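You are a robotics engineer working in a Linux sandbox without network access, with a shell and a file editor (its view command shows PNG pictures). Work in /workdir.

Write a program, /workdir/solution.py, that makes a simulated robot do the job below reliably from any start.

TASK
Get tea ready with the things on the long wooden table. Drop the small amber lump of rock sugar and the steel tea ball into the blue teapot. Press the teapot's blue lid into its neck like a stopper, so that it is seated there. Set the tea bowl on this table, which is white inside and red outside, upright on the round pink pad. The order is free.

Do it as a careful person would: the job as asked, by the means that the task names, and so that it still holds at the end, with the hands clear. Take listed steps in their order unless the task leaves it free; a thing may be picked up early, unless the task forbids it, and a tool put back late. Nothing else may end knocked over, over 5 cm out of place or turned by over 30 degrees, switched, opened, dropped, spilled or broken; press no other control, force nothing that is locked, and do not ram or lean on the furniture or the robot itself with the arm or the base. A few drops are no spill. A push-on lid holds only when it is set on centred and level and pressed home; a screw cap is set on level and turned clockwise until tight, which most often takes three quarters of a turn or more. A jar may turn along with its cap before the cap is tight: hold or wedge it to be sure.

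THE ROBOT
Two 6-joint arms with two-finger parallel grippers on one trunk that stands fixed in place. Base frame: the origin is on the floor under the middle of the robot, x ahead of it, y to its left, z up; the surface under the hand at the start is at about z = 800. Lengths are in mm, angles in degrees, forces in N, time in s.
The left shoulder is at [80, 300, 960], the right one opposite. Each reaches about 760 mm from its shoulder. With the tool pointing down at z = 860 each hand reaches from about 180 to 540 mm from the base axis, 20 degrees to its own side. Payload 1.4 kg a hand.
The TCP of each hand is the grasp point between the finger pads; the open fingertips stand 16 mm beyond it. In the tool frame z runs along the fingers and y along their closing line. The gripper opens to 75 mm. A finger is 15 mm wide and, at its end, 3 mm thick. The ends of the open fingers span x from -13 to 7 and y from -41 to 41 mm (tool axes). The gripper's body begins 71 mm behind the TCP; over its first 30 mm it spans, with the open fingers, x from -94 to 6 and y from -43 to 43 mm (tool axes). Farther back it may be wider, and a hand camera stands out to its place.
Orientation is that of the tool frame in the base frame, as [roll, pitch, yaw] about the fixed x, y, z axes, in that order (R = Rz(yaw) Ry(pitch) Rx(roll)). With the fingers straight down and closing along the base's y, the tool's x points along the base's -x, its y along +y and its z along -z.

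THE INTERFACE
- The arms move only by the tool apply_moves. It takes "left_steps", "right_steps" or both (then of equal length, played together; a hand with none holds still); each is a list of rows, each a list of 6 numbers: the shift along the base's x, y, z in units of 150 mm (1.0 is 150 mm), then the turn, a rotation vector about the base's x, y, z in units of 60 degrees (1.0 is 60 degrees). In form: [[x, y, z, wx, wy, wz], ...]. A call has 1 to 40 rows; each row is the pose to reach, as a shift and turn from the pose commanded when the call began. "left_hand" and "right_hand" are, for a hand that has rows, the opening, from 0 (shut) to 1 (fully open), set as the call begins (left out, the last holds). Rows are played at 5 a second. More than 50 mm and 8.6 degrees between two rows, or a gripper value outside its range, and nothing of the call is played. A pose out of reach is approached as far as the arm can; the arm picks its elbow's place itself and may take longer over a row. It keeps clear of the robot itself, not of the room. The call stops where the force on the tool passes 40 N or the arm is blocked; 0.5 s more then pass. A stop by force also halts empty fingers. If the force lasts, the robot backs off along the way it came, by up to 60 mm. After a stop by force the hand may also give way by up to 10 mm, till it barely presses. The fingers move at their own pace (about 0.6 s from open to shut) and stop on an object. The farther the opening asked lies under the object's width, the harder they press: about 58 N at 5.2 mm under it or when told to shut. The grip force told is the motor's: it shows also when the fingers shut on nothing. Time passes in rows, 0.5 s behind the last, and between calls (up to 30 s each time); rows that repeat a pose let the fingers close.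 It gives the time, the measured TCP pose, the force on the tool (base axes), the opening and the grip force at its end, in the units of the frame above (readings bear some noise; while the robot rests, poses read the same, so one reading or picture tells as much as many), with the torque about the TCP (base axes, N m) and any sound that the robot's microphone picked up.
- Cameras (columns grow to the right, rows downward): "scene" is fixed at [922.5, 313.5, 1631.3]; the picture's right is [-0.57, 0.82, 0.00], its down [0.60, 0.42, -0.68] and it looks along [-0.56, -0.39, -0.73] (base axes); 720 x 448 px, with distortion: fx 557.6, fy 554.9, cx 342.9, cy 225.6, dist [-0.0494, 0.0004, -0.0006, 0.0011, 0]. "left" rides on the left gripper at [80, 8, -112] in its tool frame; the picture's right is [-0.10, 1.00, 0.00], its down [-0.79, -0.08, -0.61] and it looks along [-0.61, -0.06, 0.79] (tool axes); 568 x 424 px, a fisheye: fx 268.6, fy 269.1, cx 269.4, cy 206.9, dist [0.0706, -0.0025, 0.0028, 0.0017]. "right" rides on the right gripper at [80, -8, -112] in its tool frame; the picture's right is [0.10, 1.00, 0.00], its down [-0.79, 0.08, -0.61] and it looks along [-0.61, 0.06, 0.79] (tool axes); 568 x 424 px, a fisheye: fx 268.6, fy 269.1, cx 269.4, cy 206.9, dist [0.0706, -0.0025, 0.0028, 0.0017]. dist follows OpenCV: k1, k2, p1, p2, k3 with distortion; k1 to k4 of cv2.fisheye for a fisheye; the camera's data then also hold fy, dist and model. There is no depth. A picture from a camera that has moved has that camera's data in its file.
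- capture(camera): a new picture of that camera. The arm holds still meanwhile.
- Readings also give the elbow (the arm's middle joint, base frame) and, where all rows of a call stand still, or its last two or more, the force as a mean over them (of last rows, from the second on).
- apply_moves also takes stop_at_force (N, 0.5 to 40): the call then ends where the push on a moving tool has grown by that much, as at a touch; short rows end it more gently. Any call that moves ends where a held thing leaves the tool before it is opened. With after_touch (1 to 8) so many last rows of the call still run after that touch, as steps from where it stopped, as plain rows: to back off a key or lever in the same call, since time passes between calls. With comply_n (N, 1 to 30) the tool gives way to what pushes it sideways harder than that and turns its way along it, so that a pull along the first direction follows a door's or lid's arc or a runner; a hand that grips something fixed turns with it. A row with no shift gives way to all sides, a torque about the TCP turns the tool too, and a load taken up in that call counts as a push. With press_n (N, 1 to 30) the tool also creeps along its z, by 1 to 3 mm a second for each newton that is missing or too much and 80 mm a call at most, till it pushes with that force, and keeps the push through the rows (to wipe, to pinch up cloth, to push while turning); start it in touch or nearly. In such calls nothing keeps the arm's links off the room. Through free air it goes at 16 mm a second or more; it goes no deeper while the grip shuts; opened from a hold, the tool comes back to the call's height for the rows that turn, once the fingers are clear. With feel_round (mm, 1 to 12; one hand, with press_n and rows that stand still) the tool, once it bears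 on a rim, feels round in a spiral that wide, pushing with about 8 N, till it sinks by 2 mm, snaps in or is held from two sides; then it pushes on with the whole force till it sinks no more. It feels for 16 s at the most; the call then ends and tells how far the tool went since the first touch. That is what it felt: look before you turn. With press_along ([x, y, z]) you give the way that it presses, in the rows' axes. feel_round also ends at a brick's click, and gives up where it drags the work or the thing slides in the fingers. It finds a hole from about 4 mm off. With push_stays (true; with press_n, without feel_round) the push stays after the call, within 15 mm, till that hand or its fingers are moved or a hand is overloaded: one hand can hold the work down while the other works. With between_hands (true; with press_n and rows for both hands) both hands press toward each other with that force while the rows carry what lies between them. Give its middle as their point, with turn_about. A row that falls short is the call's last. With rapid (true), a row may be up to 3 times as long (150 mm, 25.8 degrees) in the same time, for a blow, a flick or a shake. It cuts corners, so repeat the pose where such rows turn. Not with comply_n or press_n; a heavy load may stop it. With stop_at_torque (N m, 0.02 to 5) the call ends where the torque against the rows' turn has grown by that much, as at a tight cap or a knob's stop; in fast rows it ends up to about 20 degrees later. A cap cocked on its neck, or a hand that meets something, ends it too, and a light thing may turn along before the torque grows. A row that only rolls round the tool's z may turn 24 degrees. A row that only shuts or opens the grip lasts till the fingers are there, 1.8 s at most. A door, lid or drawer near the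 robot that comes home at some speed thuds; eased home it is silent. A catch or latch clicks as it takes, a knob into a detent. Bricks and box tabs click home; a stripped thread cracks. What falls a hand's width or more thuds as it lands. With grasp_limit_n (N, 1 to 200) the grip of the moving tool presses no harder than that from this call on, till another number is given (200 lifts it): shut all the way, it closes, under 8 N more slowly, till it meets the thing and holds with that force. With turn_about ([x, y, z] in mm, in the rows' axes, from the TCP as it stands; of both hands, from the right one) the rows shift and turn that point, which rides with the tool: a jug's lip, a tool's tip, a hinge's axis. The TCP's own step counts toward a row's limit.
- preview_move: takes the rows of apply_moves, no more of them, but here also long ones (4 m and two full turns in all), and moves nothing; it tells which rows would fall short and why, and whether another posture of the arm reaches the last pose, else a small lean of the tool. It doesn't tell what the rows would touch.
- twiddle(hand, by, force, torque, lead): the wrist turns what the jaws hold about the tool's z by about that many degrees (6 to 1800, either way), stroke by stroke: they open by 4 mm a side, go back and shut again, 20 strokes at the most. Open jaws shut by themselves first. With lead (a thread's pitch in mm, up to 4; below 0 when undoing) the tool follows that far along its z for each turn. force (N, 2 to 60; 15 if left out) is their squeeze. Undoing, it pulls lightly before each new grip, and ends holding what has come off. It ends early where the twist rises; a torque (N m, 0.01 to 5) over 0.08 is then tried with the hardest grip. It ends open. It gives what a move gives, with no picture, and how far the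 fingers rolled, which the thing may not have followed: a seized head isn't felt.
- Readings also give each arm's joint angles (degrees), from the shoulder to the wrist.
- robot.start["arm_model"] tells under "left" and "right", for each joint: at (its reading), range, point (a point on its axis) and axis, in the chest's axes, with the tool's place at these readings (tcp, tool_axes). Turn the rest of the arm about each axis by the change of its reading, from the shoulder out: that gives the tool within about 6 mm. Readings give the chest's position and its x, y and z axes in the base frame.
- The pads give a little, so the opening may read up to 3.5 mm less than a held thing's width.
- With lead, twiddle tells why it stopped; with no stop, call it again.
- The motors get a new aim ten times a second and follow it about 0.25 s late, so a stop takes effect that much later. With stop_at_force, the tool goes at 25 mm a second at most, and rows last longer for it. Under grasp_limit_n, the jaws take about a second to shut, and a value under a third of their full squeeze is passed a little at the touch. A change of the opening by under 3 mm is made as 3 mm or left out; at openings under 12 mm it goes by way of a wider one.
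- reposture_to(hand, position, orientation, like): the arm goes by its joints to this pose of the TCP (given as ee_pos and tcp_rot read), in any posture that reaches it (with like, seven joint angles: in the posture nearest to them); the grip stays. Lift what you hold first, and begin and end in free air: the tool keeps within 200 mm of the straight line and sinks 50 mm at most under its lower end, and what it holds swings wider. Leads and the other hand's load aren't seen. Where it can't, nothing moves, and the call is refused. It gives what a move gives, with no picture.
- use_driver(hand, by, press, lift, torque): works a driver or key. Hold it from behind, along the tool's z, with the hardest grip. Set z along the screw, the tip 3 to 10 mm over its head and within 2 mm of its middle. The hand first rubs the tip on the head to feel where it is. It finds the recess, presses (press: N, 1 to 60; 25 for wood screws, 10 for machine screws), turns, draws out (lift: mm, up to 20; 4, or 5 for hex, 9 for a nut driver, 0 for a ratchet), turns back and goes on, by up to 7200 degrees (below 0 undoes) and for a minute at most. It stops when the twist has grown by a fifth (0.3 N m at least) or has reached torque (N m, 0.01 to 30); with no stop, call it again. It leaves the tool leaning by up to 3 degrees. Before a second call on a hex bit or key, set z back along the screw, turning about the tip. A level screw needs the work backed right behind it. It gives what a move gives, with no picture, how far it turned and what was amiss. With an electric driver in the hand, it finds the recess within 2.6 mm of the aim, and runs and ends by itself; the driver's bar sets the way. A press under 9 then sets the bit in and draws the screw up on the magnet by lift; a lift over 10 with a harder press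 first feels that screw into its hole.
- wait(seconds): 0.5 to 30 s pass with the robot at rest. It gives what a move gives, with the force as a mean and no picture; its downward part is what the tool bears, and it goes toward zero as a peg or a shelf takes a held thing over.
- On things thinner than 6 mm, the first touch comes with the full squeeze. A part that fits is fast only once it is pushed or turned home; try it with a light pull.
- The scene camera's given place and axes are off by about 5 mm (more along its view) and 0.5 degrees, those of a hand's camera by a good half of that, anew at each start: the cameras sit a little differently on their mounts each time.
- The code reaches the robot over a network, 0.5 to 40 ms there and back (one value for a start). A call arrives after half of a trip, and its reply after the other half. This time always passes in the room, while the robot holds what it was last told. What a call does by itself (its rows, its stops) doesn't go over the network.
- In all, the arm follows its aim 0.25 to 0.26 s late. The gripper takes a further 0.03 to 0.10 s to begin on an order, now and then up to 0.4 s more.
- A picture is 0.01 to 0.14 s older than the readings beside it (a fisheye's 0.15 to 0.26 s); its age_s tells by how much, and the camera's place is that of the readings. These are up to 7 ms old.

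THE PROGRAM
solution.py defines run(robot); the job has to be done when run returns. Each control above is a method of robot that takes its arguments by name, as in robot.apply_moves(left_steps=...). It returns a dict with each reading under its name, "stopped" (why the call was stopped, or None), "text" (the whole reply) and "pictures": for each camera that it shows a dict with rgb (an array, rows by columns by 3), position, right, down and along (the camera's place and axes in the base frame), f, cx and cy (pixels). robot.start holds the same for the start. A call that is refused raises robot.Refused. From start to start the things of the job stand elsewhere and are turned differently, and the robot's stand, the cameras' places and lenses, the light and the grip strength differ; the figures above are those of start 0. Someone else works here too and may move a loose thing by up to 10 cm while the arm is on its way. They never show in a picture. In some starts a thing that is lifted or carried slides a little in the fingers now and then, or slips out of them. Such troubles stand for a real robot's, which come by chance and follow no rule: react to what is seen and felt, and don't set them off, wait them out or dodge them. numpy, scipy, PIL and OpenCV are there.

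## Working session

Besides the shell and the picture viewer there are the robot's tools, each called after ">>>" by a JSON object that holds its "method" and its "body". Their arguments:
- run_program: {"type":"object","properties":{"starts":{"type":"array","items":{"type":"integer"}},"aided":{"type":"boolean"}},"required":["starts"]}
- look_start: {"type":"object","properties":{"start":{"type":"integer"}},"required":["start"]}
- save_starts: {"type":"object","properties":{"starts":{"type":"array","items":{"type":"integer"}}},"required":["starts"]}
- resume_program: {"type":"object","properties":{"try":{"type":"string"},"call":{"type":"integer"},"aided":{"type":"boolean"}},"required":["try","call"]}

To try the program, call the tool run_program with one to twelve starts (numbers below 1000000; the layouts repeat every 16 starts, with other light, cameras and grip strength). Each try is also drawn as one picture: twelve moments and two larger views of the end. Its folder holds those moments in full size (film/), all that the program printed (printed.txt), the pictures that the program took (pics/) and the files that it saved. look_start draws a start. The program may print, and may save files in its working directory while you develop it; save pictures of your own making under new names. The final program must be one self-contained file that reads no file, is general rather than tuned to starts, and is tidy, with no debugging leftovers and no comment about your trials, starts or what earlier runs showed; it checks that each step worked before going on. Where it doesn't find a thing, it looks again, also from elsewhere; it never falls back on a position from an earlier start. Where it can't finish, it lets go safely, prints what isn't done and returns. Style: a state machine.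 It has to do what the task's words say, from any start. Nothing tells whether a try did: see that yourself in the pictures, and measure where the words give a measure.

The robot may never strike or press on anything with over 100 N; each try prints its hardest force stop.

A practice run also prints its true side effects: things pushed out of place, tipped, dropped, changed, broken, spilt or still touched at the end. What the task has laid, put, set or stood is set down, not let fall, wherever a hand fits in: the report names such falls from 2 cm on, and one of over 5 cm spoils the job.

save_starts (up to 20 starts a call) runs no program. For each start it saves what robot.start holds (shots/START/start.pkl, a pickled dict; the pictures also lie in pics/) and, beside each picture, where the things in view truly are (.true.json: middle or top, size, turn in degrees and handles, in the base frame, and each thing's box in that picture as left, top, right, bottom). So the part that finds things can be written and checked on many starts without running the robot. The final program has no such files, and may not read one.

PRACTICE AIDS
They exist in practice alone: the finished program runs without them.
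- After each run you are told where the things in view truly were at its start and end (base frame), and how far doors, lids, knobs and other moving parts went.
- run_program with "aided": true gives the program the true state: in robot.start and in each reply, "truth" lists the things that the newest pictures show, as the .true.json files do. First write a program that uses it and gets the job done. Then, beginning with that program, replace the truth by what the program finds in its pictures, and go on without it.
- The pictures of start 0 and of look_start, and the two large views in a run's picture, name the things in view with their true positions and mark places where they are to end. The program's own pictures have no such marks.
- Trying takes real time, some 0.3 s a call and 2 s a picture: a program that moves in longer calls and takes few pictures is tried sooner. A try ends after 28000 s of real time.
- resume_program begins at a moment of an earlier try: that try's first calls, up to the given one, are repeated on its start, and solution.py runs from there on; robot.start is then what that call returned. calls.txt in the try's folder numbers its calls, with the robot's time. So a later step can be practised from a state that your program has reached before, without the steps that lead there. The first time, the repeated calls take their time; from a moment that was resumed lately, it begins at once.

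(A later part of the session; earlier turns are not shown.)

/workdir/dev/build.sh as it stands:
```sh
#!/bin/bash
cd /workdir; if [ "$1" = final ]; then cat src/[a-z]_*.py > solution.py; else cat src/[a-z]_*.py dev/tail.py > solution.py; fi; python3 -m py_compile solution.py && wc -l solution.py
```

```bash
cd /workdir && dev/build.sh final && cat src/d_things.py src/f_world.py
```

```text
1582 solution.py
# ---------------------------------------------------------------------------------------------
# The things and their outlines
# ---------------------------------------------------------------------------------------------

@dataclass(frozen=True)
class Outline:
    """The edge of an ellipsoid on a thing's axis, with a colour inside it.  A flat one is a circle.

    A circle painted on a cone shows only where the cone, whose normal rises by slope, faces the eye.
    """
    colour: str
    radii: tuple
    height: float
    slope: float = 90.0

    def points(self, pose, eye, count, grow=0.0):
        centre = pose.place([0, 0, self.height])[..., None, :]
        local = (eye - centre) @ pose.R / self.radii
        toward, far = unit(local), np.maximum(length(local), 1.01)[..., None]
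        second = unit(np.cross(toward, [1, 0, 0]))
        ring = circle(count)[:, :1] * np.cross(second, toward) + circle(count)[:, 1:2] * second
        size = np.sqrt(1 - far ** -2) * (1 + grow / self.radii[0])
        return centre + ((toward / far + size * ring) * self.radii) @ pose.R.T

    def shown(self, pose, eye, points):
        slope = np.radians(self.slope)
        normals = (circle(points.shape[-2]) * np.cos(slope) + UP * np.sin(slope)) @ pose.R.T
        return (self.slope == 90) | (np.sum(normals * unit(eye - points), -1) > 0.2)


@dataclass(frozen=True)
class Silhouette(Outline):
    """The edge of a convex, turned body whose rings are given as (radius, height)."""
    rings: tuple = ()

    def points(self, pose, eye, count, grow=0.0):
        centre = pose.place([0, 0, self.height])[..., None, :]
        local = (eye - centre) @ pose.R
        toward, second = unit(local), unit(np.cross(local, [1, 0, 0]))
        ways = circle(count)[:, :1] * np.cross(second, toward) + circle(count)[:, 1:2] * second
        extremes = np.array([unit(ways * [1, 1, 0]) * r + UP * (z - self.height) for r, z in self.rings])
        extent = np.max(np.sum(extremes * ways, -1) / (1 - np.sum(extremes * toward, -1) / length(local)), 0)
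        radii = np.min(extent[..., None, :] / np.maximum(circle(count) @ circle(count).T, 0.01), -1)
        return centre + (ways * (radii[..., None] + grow)) @ pose.R.T


@dataclass(eq=False)
class Thing:
    """A thing of the job, with the width at which it is gripped and the squeeze that it bears.

    Its profile lists (radius, height).  Its pose is that of its foot, where it was seen last;
    found tells whether the last look for it succeeded.
    """
    name: str
    outlines: tuple
    profile: tuple
    least_score: float
    width: float = 0.0
    squeeze: float = 0.0
    pose: Pose = None
    found: bool = False

    @property
    def radius(self):
        return max(radius for radius, _ in self.profile)

    @property
    def opening(self):
        """The gap between the fingers for taking it."""
        return min(self.width + 28, FULL_GAP)

    def forget(self):
        self.pose, self.found = None, False

    def hull(self, pose=None):
        return (pose or self.pose).place(np.vstack([circle(16) * r + UP * z for r, z in self.profile]))

    def tubes(self):
        """Upright tubes that enclose it: x, y, inner and outer radius, top."""
        x, y, z = self.pose.p
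        return [(x, y, -1, radius, z + height) for radius, height in self.profile[1:]]

    @property
    def margin(self):
        """How far inside and outside its outline colours are compared."""
        return min(0.15 * self.outlines[0].radii[0] + 4.5, 15)

    def visibility(self, view, places):
        """From 0 to 1: whether the view is near and steep enough to tell the thing at these places."""
        steepness = (view.pose.p[2] - TABLE) / np.maximum(apart(places, view.pose.p) - self.radius - 170, 1)
        return ramp(self.margin / view.pixel_size(places), 1.2, 3.5) * ramp(steepness, 0.48, 0.68)

    def search(self, views, grounded, centre, reach):
        """Places within reach of centre where the first outline shows: (place, score, each view's score).

        views lists (view, clear pixels); later ones count more, as the thing may have been moved.
        """
        outline, margin = self.outlines[0], self.margin
        step = 0.7 * margin
        grid = box(*(np.arange(-int(r / step), int(r / step) + 1) * step for r in reach), [0])
        places = grounded(centre + grid)
        found, seen = np.zeros((2, len(views), len(grid)))
        for i, (view, clear) in enumerate(views):
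            image = view.likeness(outline.colour)
            weight = 1.4 ** (i + 1 - len(views)) * self.visibility(view, places)
            for part in np.array_split(np.flatnonzero(weight), len(grid) // 2000 + 1):
                inner, outer = (view.project(outline.points(Pose(places[part], np.eye(3)), view.pose.p, 12, grow))
                                for grow in (-margin, margin))
                free = (sample(clear, inner) > 0.99) & (sample(clear, outer) > 0.99)
                fall = np.clip(sample(image, inner) - sample(image, outer), -0.3, 1)
                found[i, part], seen[i, part] = weight[part] * np.mean([free * fall, free], -1)
        score = found.sum(0) / (seen.sum(0) + 0.2)
        peaks, least = [], max(self.least_score, 0.6 * score.max())
        while len(peaks) < 4 and score.max() >= least:
            best = score.argmax()
            peaks.append((places[best], score[best], found[:, best] / (seen[:, best] + 0.05)))
            score[length(grid - grid[best]) < 2.5 * margin] = -1
        return peaks

    def fit(self, views, pose, spread, slack):
        """The pose near this one that fits the views, the share of the outlines seen there, and their length."""
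        def predict(x):
            parts = []
            for (view, clear), outline in itertools.product(views, self.outlines):
                points = outline.points(pose.moved(x), view.pose.p, 60)
                uv = view.project(points)
                parts.append((view.contrast(outline.colour), clear, uv, outward(uv),
                              outline.shown(pose.moved(x), view.pose.p, points)))
            return parts

        pixel = min(view.pixel_size(pose.p) for view, _ in views)
        reaches = np.round(np.geomspace(max(slack / pixel, 3), max(1.5 / pixel, 2), 5))
        x, share, count = fit_edges(predict, np.maximum(spread, 1e-3), reaches, max(1.2 / pixel, 1.5))
        return pose.moved(x), share, count / 60

    def is_near(self, place):
        return self.pose is not None and apart(place, self.pose.p) < 12

    def refine(self, views, place, spread):
        """Like fit, for the thing standing upright near this place."""
        return self.fit(views, Pose(place, np.eye(3)), [spread, spread, 1, 0, 0, 0], spread + 4)


class Pad(Thing):
    RADIUS, TOP = 160.0, 15.0


class Lump(Thing):
    """A longish thing; the x axis of its pose runs along it."""

    def refine(self, views, place, spread):
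        fits = [self.fit(views, Pose(place, about(2, yaw)), [6, 6, 1, 0, 0, 30], 6) for yaw in (0, 45, 90, 135)]
        return max(fits, key=lambda fit: fit[1])


class Teapot(Thing):
    """The teapot; the x axis of its pose runs through spout and handle."""

    MOUTH, RIM, SEAT = 34.0, 116.0, 104.0

    @property
    def seat(self):
        """Where the foot of the seated lid is."""
        return self.pose.p + self.SEAT * UP

    def tubes(self):
        wings = self.pose.place(box((-108, -92, -76, 76, 92, 108), [0], [self.RIM]))
        return ([(x, y, self.MOUTH, radius + 4, top) for x, y, _, radius, top in super().tubes()]
                + [(x, y, -1, 17, top) for x, y, top in wings])

    def refine(self, views, place, spread):
        pose, *quality = super().refine(views, place, spread)
        if self.is_near(pose.p):
            return Pose(pose.p, self.pose.R), *quality
        turns = Pose(pose.p, about(2, np.arange(0, 180, 4)))
        probes = turns.place(box((-110, -100, -90, -80, 80, 90, 100, 110), [0], (50, 65, 80, 95)))
        blue = 0
        for view, clear in views:
            beside = view.without([self.hull(pose)], clear) * view.likeness("blue")
            blue = blue + sample(beside, view.project(probes)).sum(-1)
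        return Pose(pose.p, turns.R[np.argmax(blue)]), *quality

    def is_covered(self, view):
        """Whether its mouth looks blue in the view, as under the lid."""
        uv = view.project(self.pose.place(np.vstack([circle(12) * r + self.RIM * UP for r in (10, 17, 24)])))
        clear = sample(view.clear, uv) > 0.99
        return clear.sum() > 6 and sample(view.likeness("blue"), uv[clear]).mean() > 0.45


def tea_things():
    """The things, the large ones first."""
    belly = ((43, 1), (52, 12), (60, 25), (64.5, 40), (66, 55), (64.5, 70), (58, 85), (48, 100), (38.5, 116))
    ball = ((10.5, 0.5), (17.5, 13), (21.5, 20.5), (17.5, 29.5), (12, 35), (5, 38))
    return (Pad("pad", (Outline("pink", (160, 160, 3), 13),), ((167, 0), (167, 15)), 0.35),
            Teapot("teapot", (Silhouette("blue", (65, 65, 62), 56, rings=belly),
                              Outline("blue", (47.8, 47.8, 0.1), 100, slope=30),
                              Outline("unblue", (34.6, 34.6, 0.1), 115.7, slope=89)),
                   ((48, 0), (67, 35), (67, 78), (54, 100), (40, 117)), 0.28, 4, 40),
            Thing("tea bowl", (Outline("white", (57, 57, 0.5), 52),), ((28, 0), (47, 25), (58, 53)), 0.45, 4, 35),
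            Thing("lid", (Outline("blue", (41, 41, 3.5), 12.5),),
                  ((34, 0), (42, 9), (42, 17), (20, 25), (11, 54)), 0.45, 20, 60),
            Lump("sugar", (Outline("amber", (13.5, 9.2, 7.8), 8),), ((14, 0), (14, 16)), 0.3, 19, 7),
            Thing("tea ball", (Silhouette("steel", (21, 21, 19), 20, rings=ball),),
                  ((12, 0), (23, 20), (20, 36), (10, 64)), 0.32, 42, 20))


# ---------------------------------------------------------------------------------------------
# What is known of the table
# ---------------------------------------------------------------------------------------------

class World:
    """The arms, the cameras and the things."""

    MIDDLE, EXTENT = np.array([570.0, 0.0, TABLE]), (345.0, 580.0)

    def __init__(self, robot):
        self.robot = robot
        self.arms = [Arm(robot, side) for side in SIDES]
        self.things = tea_things()
        self.pad, self.pot, self.bowl, self.lid, self.sugar, self.ball = self.things
        self.first_shots = [(View(robot.start["pictures"][arm.side]), arm, arm.q) for arm in self.arms]
        self.atlas = None

    def capture(self, camera):
        return View(self.robot.capture(camera=camera)["pictures"][camera])

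    def register(self, view, arm, q, gap):
        """Mask the gripper and its load in a hand camera's view, and find the view's true pose."""
        view.pose = arm.linkage.mount
        view.past_hand = view.without(hand_parts(gap)[:4])
        view.clear = view.without([arm.load.hull(arm.held)] if arm.load else [], view.past_hand, border=6)
        self.atlas.add(view, arm.linkage, q)
        return view

    def look(self, arm):
        return self.register(self.capture(arm.side), arm, arm.q, arm.gap)

    def overview(self):
        view = self.capture("scene")
        view.pose = self.atlas.scene.pose if self.atlas else view.given
        view.clear = view.without([body for arm in self.arms for body in arm.bodies()])
        return view

    def calibrate(self, scene, shots):
        """Set up the atlas from an overview and from (view, arm, joint angles) with open fingers."""
        for arm in self.arms:
            views = [view for view, owner, _ in shots + self.first_shots if owner is arm]
            arm.linkage.mount = fit_mount(views, arm.linkage.mount, FULL_GAP)
        self.atlas = Atlas(scene, [arm.linkage for arm in self.arms])
        views = [self.register(view, arm, q, FULL_GAP) for view, arm, q in shots + self.first_shots]
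        return views[:len(shots)]

    def standing(self, but=()):
        return [thing for thing in self.things if thing.pose is not None and thing not in but]

    @property
    def lid_is_on(self):
        return self.lid.pose is not None and self.lid.pose.p[2] > TABLE + Teapot.SEAT / 2

    @property
    def bowl_is_on_pad(self):
        return apart(self.bowl.pose.p, self.pad.pose.p) < Pad.RADIUS - 45

    def masked(self, views, thing):
        """Each view with the pixels that neither the robot nor other things take up."""
        under = self.pot if thing is self.lid and self.lid_is_on else None
        hulls = [other.hull() for other in self.standing((self.pad, thing, under))]
        return [(view, view.without(hulls)) for view in views]

    def grounded(self, places, thing):
        """The places, moved to the height at which the thing would stand there."""
        places = np.array(places, float)
        places[..., 2] = TABLE
        if self.pad.pose is not None and thing is not self.pad:
            places[..., 2] += Pad.TOP * (apart(places, self.pad.pose.p) < Pad.RADIUS)
        if thing is self.lid and self.lid_is_on:
            places[..., 2] += Teapot.SEAT * (apart(places, self.pot.pose.p) < Teapot.MOUTH)
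        return places

    def locate(self, thing, views, reach=None, around=None):
        """Find a thing: within reach of its last place or of another thing, or anywhere.  True if it was found."""
        views, options = self.masked(views, thing), []
        good = [view for view in views if thing.pose is not None and thing.visibility(view[0], thing.pose.p) > 0.2]
        if good:
            pose, share, extent = thing.refine(good, self.grounded(thing.pose.p, thing), 3)
            if share > 0.28 and extent > 0.2:
                options.append((1.5 * share ** 2 * extent, pose))
        area = ((around or thing).pose.p, (reach, reach)) if reach else (self.MIDDLE, self.EXTENT)
        for place, score, each in thing.search(views, lambda places: self.grounded(places, thing), *area):
            pose, share, extent = thing.refine([view for view, own in zip(views, each) if own > 0.6 * score], place, 6)
            if share > 0.33 and extent > 0.3 * len(thing.outlines):
                options.append((share ** 2 * extent, pose))
        if options:
            thing.pose = max(options, key=lambda option: option[0])[1]
            if thing is self.pot and self.lid_is_on:
                self.lid.pose = Pose(self.pot.seat, np.eye(3))
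        thing.found = bool(options)
        return thing.found

    def find(self, things, views):
        """Look for those of the things that are missing.  True if none is missing any more."""
        for thing in things:
            if not thing.found and thing is self.lid and self.pot.found and self.pot.is_covered(views[-1]):
                thing.pose, thing.found = Pose(self.pot.seat, np.eye(3)), True
            elif not thing.found:
                self.locate(thing, views)
        return all(thing.found for thing in things)

    def is_gone(self, thing, view):
        """Whether the view shows the thing's place well, and the thing does not stand there."""
        if thing.visibility(view, thing.pose.p) < 0.4:
            return False
        pose, share, extent = thing.refine(self.masked([view], thing), self.grounded(thing.pose.p, thing), 3)
        return extent > 0.4 * len(thing.outlines) and (share < 0.33 or not thing.is_near(pose.p))

    def refresh(self, view, but=()):
        """Follow things that have been moved.  True if there were any."""
        moved = False
        for thing in self.standing((*but, self.lid) if self.lid_is_on else but):
            before = thing.pose
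            if self.is_gone(thing, view) and self.locate(thing, [view], 130):
                moved |= not thing.is_near(before.p)
        return moved

    def measure_load(self, arm, view):
        """Find how the lid or the bowl lies in the hand, where it may have slid or swung."""
        if arm.load not in (self.lid, self.bowl):
            return
        options = []
        for swing in (0, 14, -14, 28, -28):
            guess = arm.pose @ Pose(np.zeros(3), about(1, swing)) @ arm.held
            pose, share, extent = arm.load.fit([(view, view.past_hand)], guess, [3, 3, 3, 5, 5, 0], 8)
            stray = length(arm.load_pose.step_to(pose)[:3])
            if share > (0.65 if stray > 7 else 0.35) and extent > 0.25:
                options.append((share - 0.015 * stray, pose))
        if options:
            arm.held = arm.pose.inverse() @ max(options, key=lambda option: option[0])[1]

    def clearance(self, arm, poses, gap, but=(), held=None):
        """How far the hand, and its load, stay from table, robot and things at each of these poses."""
        parts = hand_parts(gap)
        points = poses.place(np.vstack(parts + ([held] if held is not None else [])))
        room = np.hypot(np.maximum(points[..., 0] - 150, 0), np.maximum(points[..., 2] - 910, 0)).min(-1)
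        room = np.minimum(room, points[:, 2 * len(parts[0]):, 2].min(-1) - TABLE)
        xs, ys, zs = np.ascontiguousarray(np.moveaxis(points, -1, 0), np.float32)
        for x, y, inner, outer, top in np.float32([tube for thing in self.standing(but) for tube in thing.tubes()]):
            radial = np.sqrt((xs - x) ** 2 + (ys - y) ** 2)
            aside = np.maximum(np.maximum(radial - outer, inner - radial), 0)
            room = np.minimum(room, np.sqrt((aside ** 2 + np.maximum(zs - top, 0) ** 2).min(-1)))
        return room
```

>>> {"method": "run_program", "body": {"starts": [64,65]}}

```text
start 64: the program ran to its end; ended at 226 s after 136 calls; force stops 0; side effects: none; picture: runs/032_start64/film.png
truly, at the start (base frame, mm): rock sugar lump middle [497.0, 245.0, 808.0], turned -77.0 degrees; teapot middle [492.0, 55.0, 858.0], turned -89.0 degrees; filled tea ball middle [381.0, 189.0, 832.0], turned 103.0 degrees; teapot lid middle [406.0, -188.0, 827.0], turned 71.0 degrees; tea bowl middle [327.0, 73.0, 827.0], turned 141.0 degrees; quilted pot pad middle [740.0, -115.0, 807.0]
truly, at the end (base frame, mm): teapot middle [492.0, 55.0, 858.0], turned -89.0 degrees; teapot lid middle [494.0, 57.0, 931.0], turned 96.0 degrees; tea bowl middle [730.0, -113.0, 842.0], turned 79.0 degrees; quilted pot pad middle [740.0, -115.0, 807.0]

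start 65: the program ran to its end; ended at 205 s after 125 calls; force stops 0; side effects: none; picture: runs/032_start65/film.png
truly, at the start (base frame, mm): rock sugar lump middle [526.0, 119.0, 808.0], turned -22.0 degrees; teapot middle [470.0, -130.0, 858.0], turned 90.0 degrees; filled tea ball middle [427.0, 188.0, 832.0], turned 170.0 degrees; teapot lid middle [489.0, -327.0, 827.0], turned 50.0 degrees; tea bowl middle [337.0, -71.0, 827.0], turned -90.0 degrees; quilted pot pad middle [740.0, -115.0, 807.0]
truly, at the end (base frame, mm): teapot middle [470.0, -130.0, 858.0], turned 90.0 degrees; teapot lid middle [469.0, -135.0, 931.0], turned 65.0 degrees; tea bowl middle [729.0, -119.0, 842.0], turned -101.0 degrees; quilted pot pad middle [740.0, -115.0, 807.0]
```

```bash
cd /workdir && cat src/a_geom.py src/b_view.py src/e_arm.py
```

```text
"""Get tea ready: sugar and tea ball into the teapot, lid pressed home, bowl onto the pad.

The arms' readings are off by degrees, so each hand picture is matched to the wood grain of the
table, which gives the hand's true pose.  Things are found by their outlines, poses are chosen for
reach and clearance, and a state machine does and checks one step after the other.
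Lengths are in mm, angles in degrees, forces in N.
"""
import itertools
from collections import Counter
from dataclasses import dataclass

import cv2
import numpy as np
from scipy.spatial.transform import Rotation

TABLE = 800.0
SIDES = ("left", "right")
UP = np.array([0.0, 0.0, 1.0])
DOWN = np.diag([-1.0, 1.0, -1.0])
FULL_GAP = 75.0


class Setback(Exception):
    """A step did not go as planned; the state machine looks again and tries anew."""


# ---------------------------------------------------------------------------------------------
# Geometry
# ---------------------------------------------------------------------------------------------

def turn(vector):
    """Rotation matrices for rotation vectors."""
    return Rotation.from_rotvec(np.array(vector, float), degrees=True).as_matrix()


def turn_of(matrix):
    """Rotation vectors for rotation matrices."""
    return Rotation.from_matrix(matrix).as_rotvec(degrees=True)


def about(axis, angles):
    """Rotation matrices about the x (0), y (1) or z (2) axis."""
    return turn(np.multiply.outer(angles, np.eye(3)[axis]))


def length(v):
    return np.linalg.norm(v, axis=-1)


def apart(a, b):
    """The distance between places, seen from above."""
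    return length((a - b)[..., :2])


def unit(v):
    return v / (length(v)[..., None] + 1e-12)


def angle_between(a, b):
    return np.degrees(np.arccos(np.clip(np.sum(unit(a) * unit(b), -1), -1, 1)))


def ramp(x, low, high):
    return np.clip((x - low) / (high - low), 0, 1)


def circle(count):
    """Unit vectors round the z axis."""
    a = np.arange(count) * 2 * np.pi / count
    return np.stack([np.cos(a), np.sin(a), 0 * a], -1)


def box(xs, ys, zs):
    return np.array(list(itertools.product(xs, ys, zs)), float)


def filled(corners):
    """The corners of a convex body, and points on the lines between them."""
    between = [a + t * (b - a) for a, b in itertools.combinations(corners, 2) for t in (.25, .5, .75)]
    return np.unique(np.round(np.vstack([corners, between]), 1), axis=0)


@dataclass
class Pose:
    """A position and an orientation, or a stack of them."""
    p: np.ndarray
    R: np.ndarray

    def __matmul__(self, other):
        return Pose(self.p + (self.R @ other.p[..., None])[..., 0], self.R @ other.R)

    def __getitem__(self, index):
        return Pose(self.p[index], self.R[index])

    def inverse(self):
        return Pose(-self.R.T @ self.p, self.R.T)

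    def place(self, points):
        """Points of this frame in the outer frame."""
        points = np.asarray(points, float)
        if points.ndim == 1:
            return self.p + self.R @ points
        return self.p[..., None, :] + points @ np.swapaxes(self.R, -1, -2)

    def shifted(self, shift):
        return Pose(self.p + shift, self.R)

    def backed(self, distance):
        """The pose drawn back along its own z."""
        return self.shifted(-distance * self.R[..., 2])

    def levelled(self):
        return Pose(self.p, turn(np.degrees(np.cross(self.R[:, 2], UP))) @ self.R)

    def moved(self, step):
        """The pose after a shift (step[:3]) and a turn about its own point (step[3:])."""
        return Pose(self.p + step[:3], turn(step[3:]) @ self.R)

    def step_to(self, other):
        return np.r_[other.p - self.p, turn_of(other.R @ self.R.T)]


def facing(azimuth, lean, roll=0.0):
    """The tool's orientation with the fingers leaning from straight down toward an azimuth."""
    return about(2, azimuth) @ about(1, -lean) @ about(2, roll) @ DOWN


def hand_parts(gap):
    """Convex parts of a gripper in the tool frame: two fingers, body, wrist, camera, its stalk."""
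    half = gap / 2
    finger = np.array([[6.5, half, 16], [0, half, 16], [6.5, half + 3, 16], [0, half + 3, 16],
                       [6.5, half, -60], [-62, half, -60], [6.5, half + 25, -60], [-62, half + 25, -60]])
    wide = max(half + 25, 45)
    return [filled(part) for part in (
        finger, finger * [1, -1, 1], box((-94, 7), (-wide, wide), (-58, -101)),
        np.vstack([box((-78, -10), (-34, 34), (-101,)), box((-125, -5), (-60, 60), (-140, -265))]),
        box((64, 100), (-26, 26), (-100, -140)),
        np.vstack([box((-15,), (-12, 12), (-115, -160)), box((75,), (-18, 18), (-115, -150))]))]


# ---------------------------------------------------------------------------------------------
# Kinematics
# ---------------------------------------------------------------------------------------------

class Chain:
    """One arm's joints: azimuth, shoulder, elbow bend, wrist pitch, wrist yaw and roll."""

    LOW = np.array([-140.0, -80.0, 0.0, -74.0, -88.0, -118.0])
    HIGH = np.array([140.0, 118.0, 161.0, 101.5, 88.0, 118.0])
    MASSES = (1.4, 1.0, 0.8, 0.7)

    def __init__(self, start, side):
        model = start["arm_model"][side]
        points = np.array(model["point"]) + start["chest position"]
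        tcp = np.array(model["tcp"]) + start["chest position"]
        tool = np.array(model["tool_axes"])
        root, shoulder, _, elbow, pitch, yaw, roll = points
        wrist = roll + tool[2] * ((yaw - roll) @ tool[2])
        self.root = np.array([root[0], root[1], shoulder[2]])
        self.offset = length((shoulder - root)[:2])
        self.links = (length(elbow - shoulder), length(pitch - elbow), length(wrist - pitch))
        self.tcp = tool @ (tcp - wrist)

    def skeleton(self, q):
        """The tool's pose, and a point on each joint's axis, and those axes."""
        swing = about(2, q[0])
        frames = [swing @ about(1, a) for a in np.cumsum(q[1:4])]
        points = [self.root, self.root + swing[:, 0] * self.offset]
        for frame, link in zip(frames, self.links):
            points.append(points[-1] + frame[:, 2] * link)
        R = frames[2] @ about(0, q[4]) @ about(2, q[5])
        axes = [UP] + [swing[:, 1]] * 3 + [frames[2][:, 0], R[:, 2]]
        return Pose(points[-1] + R @ self.tcp, R), np.array(points + points[-1:]), np.array(axes)

    def forward(self, q):
        return self.skeleton(q)[0]

    def inverse(self, pose, least_bend=None):
        """Joint angles for a pose or a stack of poses.

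        Out of reach the elbow's bend comes out below 0, or with least_bend the tool falls short.
        """
        wrist = pose.p - pose.R @ self.tcp - self.root
        azimuth = np.degrees(np.arctan2(wrist[..., 1], wrist[..., 0]))
        local = about(2, -azimuth) @ pose.R
        z = local[..., 2]
        pitch = np.degrees(np.arctan2(z[..., 0], z[..., 2])) % 360
        yaw = -np.degrees(np.arcsin(np.clip(z[..., 1], -1, 1)))
        rest = about(0, -yaw) @ about(1, -pitch) @ local
        roll = np.degrees(np.arctan2(rest[..., 1, 0], rest[..., 0, 0]))
        upper, fore, last = self.links
        out = length(wrist[..., :2]) - self.offset - last * np.sin(np.radians(pitch))
        high = wrist[..., 2] - last * np.cos(np.radians(pitch))
        cosine = (out ** 2 + high ** 2 - upper ** 2 - fore ** 2) / (2 * upper * fore)
        if least_bend:
            cosine = np.minimum(cosine, np.cos(np.radians(least_bend)))
        bend = np.arccos(np.clip(cosine, -1, 1))
        shoulder = np.degrees(np.arctan2(out, high)
                              - np.arctan2(fore * np.sin(bend), upper + fore * np.cos(bend)))
        bend = np.degrees(bend) - 100 * np.maximum(cosine - 1, 0)
        return np.stack([azimuth, shoulder, bend, pitch - shoulder - bend, yaw, roll], -1)

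    def confined(self, q):
        return np.clip(q, self.LOW + 1, self.HIGH - 1)

    def slack(self, q):
        """How far the joints are from their ends; a straight elbow counts as such an end."""
        room = np.minimum(q - self.LOW, self.HIGH - q)
        room[..., 2] = np.minimum((q[..., 2] - 8) / 2.5, self.HIGH[2] - q[..., 2])
        return room.min(-1)

    def weight_torques(self, q):
        """About what the arm's own weight puts on each joint, in N m."""
        tool, points, axes = self.skeleton(q)
        centres = (points[1:3].mean(0), points[2:4].mean(0), points[4], tool.place([-35, 0, -90]))
        torques = np.zeros(6)
        for last, mass, centre in zip((1, 2, 4, 5), self.MASSES, centres):
            lever = np.cross(centre - points[:last + 1], -UP)
            torques[:last + 1] += 9.81e-3 * mass * np.sum(lever * axes[:last + 1], -1)
        return torques


# ---------------------------------------------------------------------------------------------
# Pictures
# ---------------------------------------------------------------------------------------------

def sample(image, uv):
    """The image's values at pixel positions; 0 outside it."""
    flat = np.asarray(uv, np.float32).reshape(-1, 2)
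    count = len(flat)
    padded = np.resize(flat, (count // 1024 + 1, 1024, 2)) if count else np.zeros((1, 1, 2), np.float32)
    return cv2.remap(image, padded, None, cv2.INTER_LINEAR).ravel()[:count].reshape(uv.shape[:-1])


class View:
    """A picture, its camera, and which of its pixels the robot leaves clear."""

    def __init__(self, picture):
        self.rgb = np.asarray(picture["rgb"], np.float32)
        axes = np.array([picture["right"], picture["down"], picture["along"]], float).T
        self.given = Pose(np.array(picture["position"], float), turn(turn_of(axes)))
        self.pose = self.given
        self.focal = np.array([picture["f"], picture.get("fy", picture["f"])])
        self.centre = np.array([picture["cx"], picture["cy"]])
        self.dist = np.array(picture.get("dist", np.zeros(5)), float)
        self.fisheye = picture.get("model") == "fisheye"
        self.clear = np.zeros(self.rgb.shape[:2], np.float32)
        self.clear[2:-2, 2:-2] = 1
        if self.fisheye:
            rows, columns = np.indices(self.clear.shape)
            self.clear[np.hypot(columns - self.centre[0], rows - self.centre[1]) > 1.13 * self.focal[0]] = 0
        self.maps = {}

    def project(self, points, pose=None):
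        pose = pose or self.pose
        x, y, z = np.moveaxis((points - pose.p) @ pose.R, -1, 0)
        k = self.dist
        if self.fisheye:
            r = np.hypot(x, y) + 1e-9
            angle = np.minimum(np.arctan2(r, z), 1.45)
            s = angle * angle
            gain = angle * (1 + s * (k[0] + s * (k[1] + s * (k[2] + s * k[3])))) / r
            u, v = x * gain, y * gain
        else:
            z = np.maximum(z, 0.6 * np.hypot(x, y) + 1e-6)
            x, y = x / z, y / z
            s = x * x + y * y
            gain = 1 + s * (k[0] + s * (k[1] + s * k[4]))
            u = x * gain + 2 * k[2] * x * y + k[3] * (s + 2 * x * x)
            v = y * gain + 2 * k[3] * x * y + k[2] * (s + 2 * y * y)
        return np.stack([u, v], -1) * self.focal + self.centre

    def pixel_size(self, points):
        """The width of a pixel at these points."""
        return length(points - self.pose.p) / self.focal[0]

    def without(self, bodies, clear=None, border=3):
        """The clear pixels, less those that show any of these convex bodies."""
        clear = (self.clear if clear is None else clear).copy()
        for points in bodies:
            if ((points - self.pose.p) @ self.pose.R[:, 2]).max() > 0:
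                hull = cv2.convexHull(np.round(self.project(points)).astype(np.int32))
                cv2.fillConvexPoly(clear, hull, 0)
                cv2.polylines(clear, [hull], True, 0, 2 * border + 1)
        return clear

    def logs(self):
        """Logarithms of red over green, blue over green, and of the brightness."""
        if "logs" not in self.maps:
            r, g, b = np.moveaxis(np.log(cv2.GaussianBlur(self.rgb, (0, 0), 1.1) + 4), -1, 0)
            self.maps["logs"] = (r - g, b - g, (r + g + b) / 3)
        return self.maps["logs"]

    def likeness(self, colour):
        """How much each pixel looks like the colour; a step of 1 is a full edge."""
        if colour not in self.maps:
            red, blue, light = self.logs()
            self.maps[colour] = np.float32({
                "blue": lambda: ramp(blue - red, -0.03, 0.3),
                "pink": lambda: ramp(red, 0.38, 0.55) * ramp(blue, -0.2, -0.05),
                "amber": lambda: ramp(-blue, 0.3, 0.55) * ramp(red, 0.08, 0.2) * ramp(-red, -0.75, -0.6),
                "white": lambda: np.maximum(light - np.abs(red) - np.abs(blue), 3.9) / 0.8,
                "steel": lambda: ramp(-red - 0.6 * blue, -0.13, 0.08),
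                "finger": lambda: -(red - blue) / 0.25 - light / 0.8,
            }[colour]())
        return self.maps[colour]

    def contrast(self, colour):
        """A linear mix of the channels that falls by about 1 from the colour to the table."""
        if (colour,) not in self.maps:
            mix = {"blue": (-1 / 60, 0, 1 / 60), "pink": (1 / 80, -1 / 80, 0), "white": (0, 0, 1 / 80),
                   "unblue": (1 / 60, 0, -1 / 60), "amber": (1 / 90, 1 / 90, -1 / 45)}.get(colour)
            self.maps[colour,] = (self.likeness(colour) if mix is None else
                                  cv2.GaussianBlur(self.rgb @ np.float32(mix), (0, 0), 0.7))
        return self.maps[colour,]


def outward(uv):
    """Outward normals of closed outlines whose points run against the clock, seen from the camera."""
    tangent = unit(np.roll(uv, -1, -2) - np.roll(uv, 1, -2))
    return np.stack([-tangent[..., 1], tangent[..., 0]], -1)


def find_edges(image, clear, uv, normals, reach):
    """For each point, the offset along its normal to where the image falls most, and that fall."""
    offsets = np.arange(-reach - 1.5, reach + 1.51, 0.5)
    line = uv[:, None] + normals[:, None] * offsets[:, None]
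    profile, free = sample(image, line), sample(clear, line) > 0.99
    fall = (profile[:, :-4] - profile[:, 4:]) * (free[:, :-4] & free[:, 4:])
    offsets = offsets[2:-2]
    best = np.argmax((fall * (1 - 0.4 * (offsets / (reach + 1)) ** 2))[:, 1:-1], 1) + 1
    rows = np.arange(len(uv))
    before, peak, after = fall[rows, best - 1], fall[rows, best], fall[rows, best + 1]
    fine = np.clip(0.25 * (before - after) / np.minimum(before - 2 * peak + after, -1e-6), -0.5, 0.5)
    return offsets[best] + fine, peak * (peak >= np.maximum(before, after))


def fit_edges(predict, spread, reaches, tolerance=1.5, weakest=0.1):
    """Fit a model's parameters, which start at 0 with this spread, to edges in pictures.

    predict(x) lists (image, clear, points, normals, usable) for each outline.  Returns the
    parameters, the share of the usable points that lie on an edge, and how many were usable.
    """
    spread = np.array(spread, float)
    x = np.zeros(len(spread))
    for reach in reaches:
        outlines = predict(x)
        uv, normals = (np.vstack([o[i] for o in outlines]) for i in (2, 3))
        usable = np.concatenate([o[4] & (sample(o[1], o[2]) > 0.99) for o in outlines])
        offset, fall = np.hstack([find_edges(*o[:4], reach) for o in outlines])
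        slopes = np.stack([np.sum((np.vstack([o[2] for o in predict(x + d)]) - uv) * normals, -1)
                           for d in 0.02 * np.diag(spread)], -1) / 0.02
        trust = usable * ramp(fall, weakest / 2, weakest * 2) / 0.8 ** 2
        step = np.zeros(len(x))
        for scale in np.geomspace(reach, max(0.5, reach / 6), 6):
            weight = trust / (1 + ((offset - slopes @ step) / scale) ** 2)
            step = np.linalg.solve((slopes.T * weight) @ slopes + np.eye(len(x)),
                                   (slopes.T * weight) @ offset - x / spread)
        x = x + step * spread
    on_edge = usable & (fall > weakest) & (np.abs(offset - slopes @ step) < tolerance)
    return x, on_edge.sum() / max(usable.sum(), 1), int(usable.sum())


# ---------------------------------------------------------------------------------------------
# Moving an arm
# ---------------------------------------------------------------------------------------------

class Arm:
    """One arm, steered by its true pose and with the play of its joints taken up."""

    PLAY = np.array([0.24, 0.64, 0.3, 0.18, 0.22, 0.27])
    STIFFNESS = np.radians([80.0, 80.0, 80.0, 10.0, 10.0, 10.0])
    ROW_UNITS = np.array([150.0] * 3 + [60.0] * 3)

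    def __init__(self, robot, side):
        self.robot, self.side = robot, side
        self.mirror = np.array([1.0, 1.0 if side == "left" else -1.0, 1.0])
        self.chain = Chain(robot.start, side)
        self.load, self.held = None, None
        self.read(robot.start)
        self.aim = self.q
        camera = View(robot.start["pictures"][side]).given
        self.linkage = Linkage(self.chain, self.chain.forward(self.q).inverse() @ camera)

    def read(self, reply):
        self.reply = reply
        R = Rotation.from_euler("xyz", reply[f"{self.side}_tcp_rot"], degrees=True).as_matrix()
        self.q = self.chain.inverse(Pose(np.array(reply[f"{self.side}_ee_pos"]), R))
        self.gap = reply[f"{self.side}_finger_gap"]

    @property
    def pose(self):
        return self.linkage.true_pose(self.q)

    @property
    def load_pose(self):
        return self.pose @ self.held

    @property
    def holds(self):
        return self.load is not None and self.gap > max(self.load.width - 7, 1)

    def bodies(self):
        """Convex bodies round the arm's links and its hand."""
        joints = self.chain.skeleton(self.q)[1][:5]
        joints[0, 2] -= 50
        block = box(*[(-45, 45)] * 3)
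        links = [filled(np.vstack([a + block, b + block])) for a, b in zip(joints, joints[1:])]
        return links + [self.pose.place(part) for part in hand_parts(self.gap)]

    def play(self, aims, gap=None, **options):
        """One call, with a row for each of these commanded joint angles."""
        origin = self.chain.forward(self.aim)
        options[f"{self.side}_steps"] = [(origin.step_to(self.chain.forward(aim)) / self.ROW_UNITS).tolist()
                                         for aim in aims]
        if gap is not None:
            options[f"{self.side}_hand"] = float(np.clip(gap / FULL_GAP, 0, 1))
        self.read(self.robot.apply_moves(**options))
        if self.reply["stopped"] or "out of reach" in self.reply["text"]:
            self.aim = self.q
            raise Setback(f"the {self.side} arm has stopped: {self.reply['stopped'] or 'out of reach'}")
        self.aim = aims[-1]

    def lead(self, path, gap=None):
        """Move through these joint angles, aiming ahead by the joints' play.

        What the arm lags beyond that play is sag, and the next call makes up for it.
        """
        aims, lag = [], self.aim - self.q
        for last, q in zip([self.q, *path], path):
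            lag = lag + (self.PLAY * np.sign(q - last) - lag) * (1 - np.exp(-np.abs(q - last) / 0.45))
            aims.append(q + lag)
        self.play(aims, gap)
        sag = self.aim - self.q - np.clip(self.aim - self.q, -self.PLAY, self.PLAY)
        self.aim = self.aim - sag + 0.4 * np.clip(sag, -0.6, 0.6)

    def follow(self, path, stride, gap=None):
        """Move through these joint angles, easing in and out, by at most stride in a row."""
        poses = [self.chain.forward(q) for q in path]
        steps = np.array([a.step_to(b) for a, b in zip(poses, poses[1:])])
        way = np.r_[0, np.cumsum(np.maximum(length(steps[:, :3]), 6 * length(steps[:, 3:])) + 1e-6)]
        t = np.r_[np.linspace(0, 1, int(1.5 * way[-1] / stride) + 2)[1:], 1]
        rows = np.stack([np.interp(way[-1] * t * t * (3 - 2 * t), way, joint) for joint in np.transpose(path)], -1)
        for part in np.array_split(rows, len(rows) // 40 + 1):
            self.lead(part, gap)

    def line_to(self, goal):
        """Joint angles along the straight line to a pose."""
        begin = self.pose
        step = begin.step_to(goal)
        shares = np.linspace(0, 1, int(length(step) / 15) + 2)[1:]
        return np.array([self.q] + [self.linkage.joints(begin.moved(step * share)) for share in shares])

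    def glide(self, goal, stride=14.0, gap=None):
        self.follow(self.line_to(goal), stride, gap)

    def settle(self, goal, within=1.5):
        """Glide to a pose, and correct until the arm is there."""
        for _ in range(5):
            miss = self.pose.step_to(goal)
            if length(miss[:3]) < within and length(miss[3:]) < within:
                break
            self.glide(goal)

    def grip(self, gap, **options):
        self.play([self.aim] * (4 if gap else 9), gap, **options)

    def exert(self, force):
        """Push on what the tool touches with this force for a moment.  Returns the force felt.

        A hard push may be stopped as blocked; the aim then stays where the joints had given way to.
        """
        tool, points, axes = self.chain.skeleton(self.q)
        torques = np.sum(axes * np.cross(tool.p - points, force), -1) / 1000
        rest, peak = self.aim, self.chain.confined(self.q + torques / self.STIFFNESS)
        felt = -0.8 * force
        try:
            self.play([*np.linspace(rest, peak, 8)[1:], peak])
            felt = np.array(self.reply[f"{self.side}_ft_force"])
            self.play([*np.linspace(peak, rest, 8)[1:], rest])
        except Setback as stop:
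            self.aim = self.q + 0.1 * (peak - self.q) * ("blocked" in str(stop))
            self.play([*np.linspace(self.aim, rest, 4)[1:], rest])
        return felt
```

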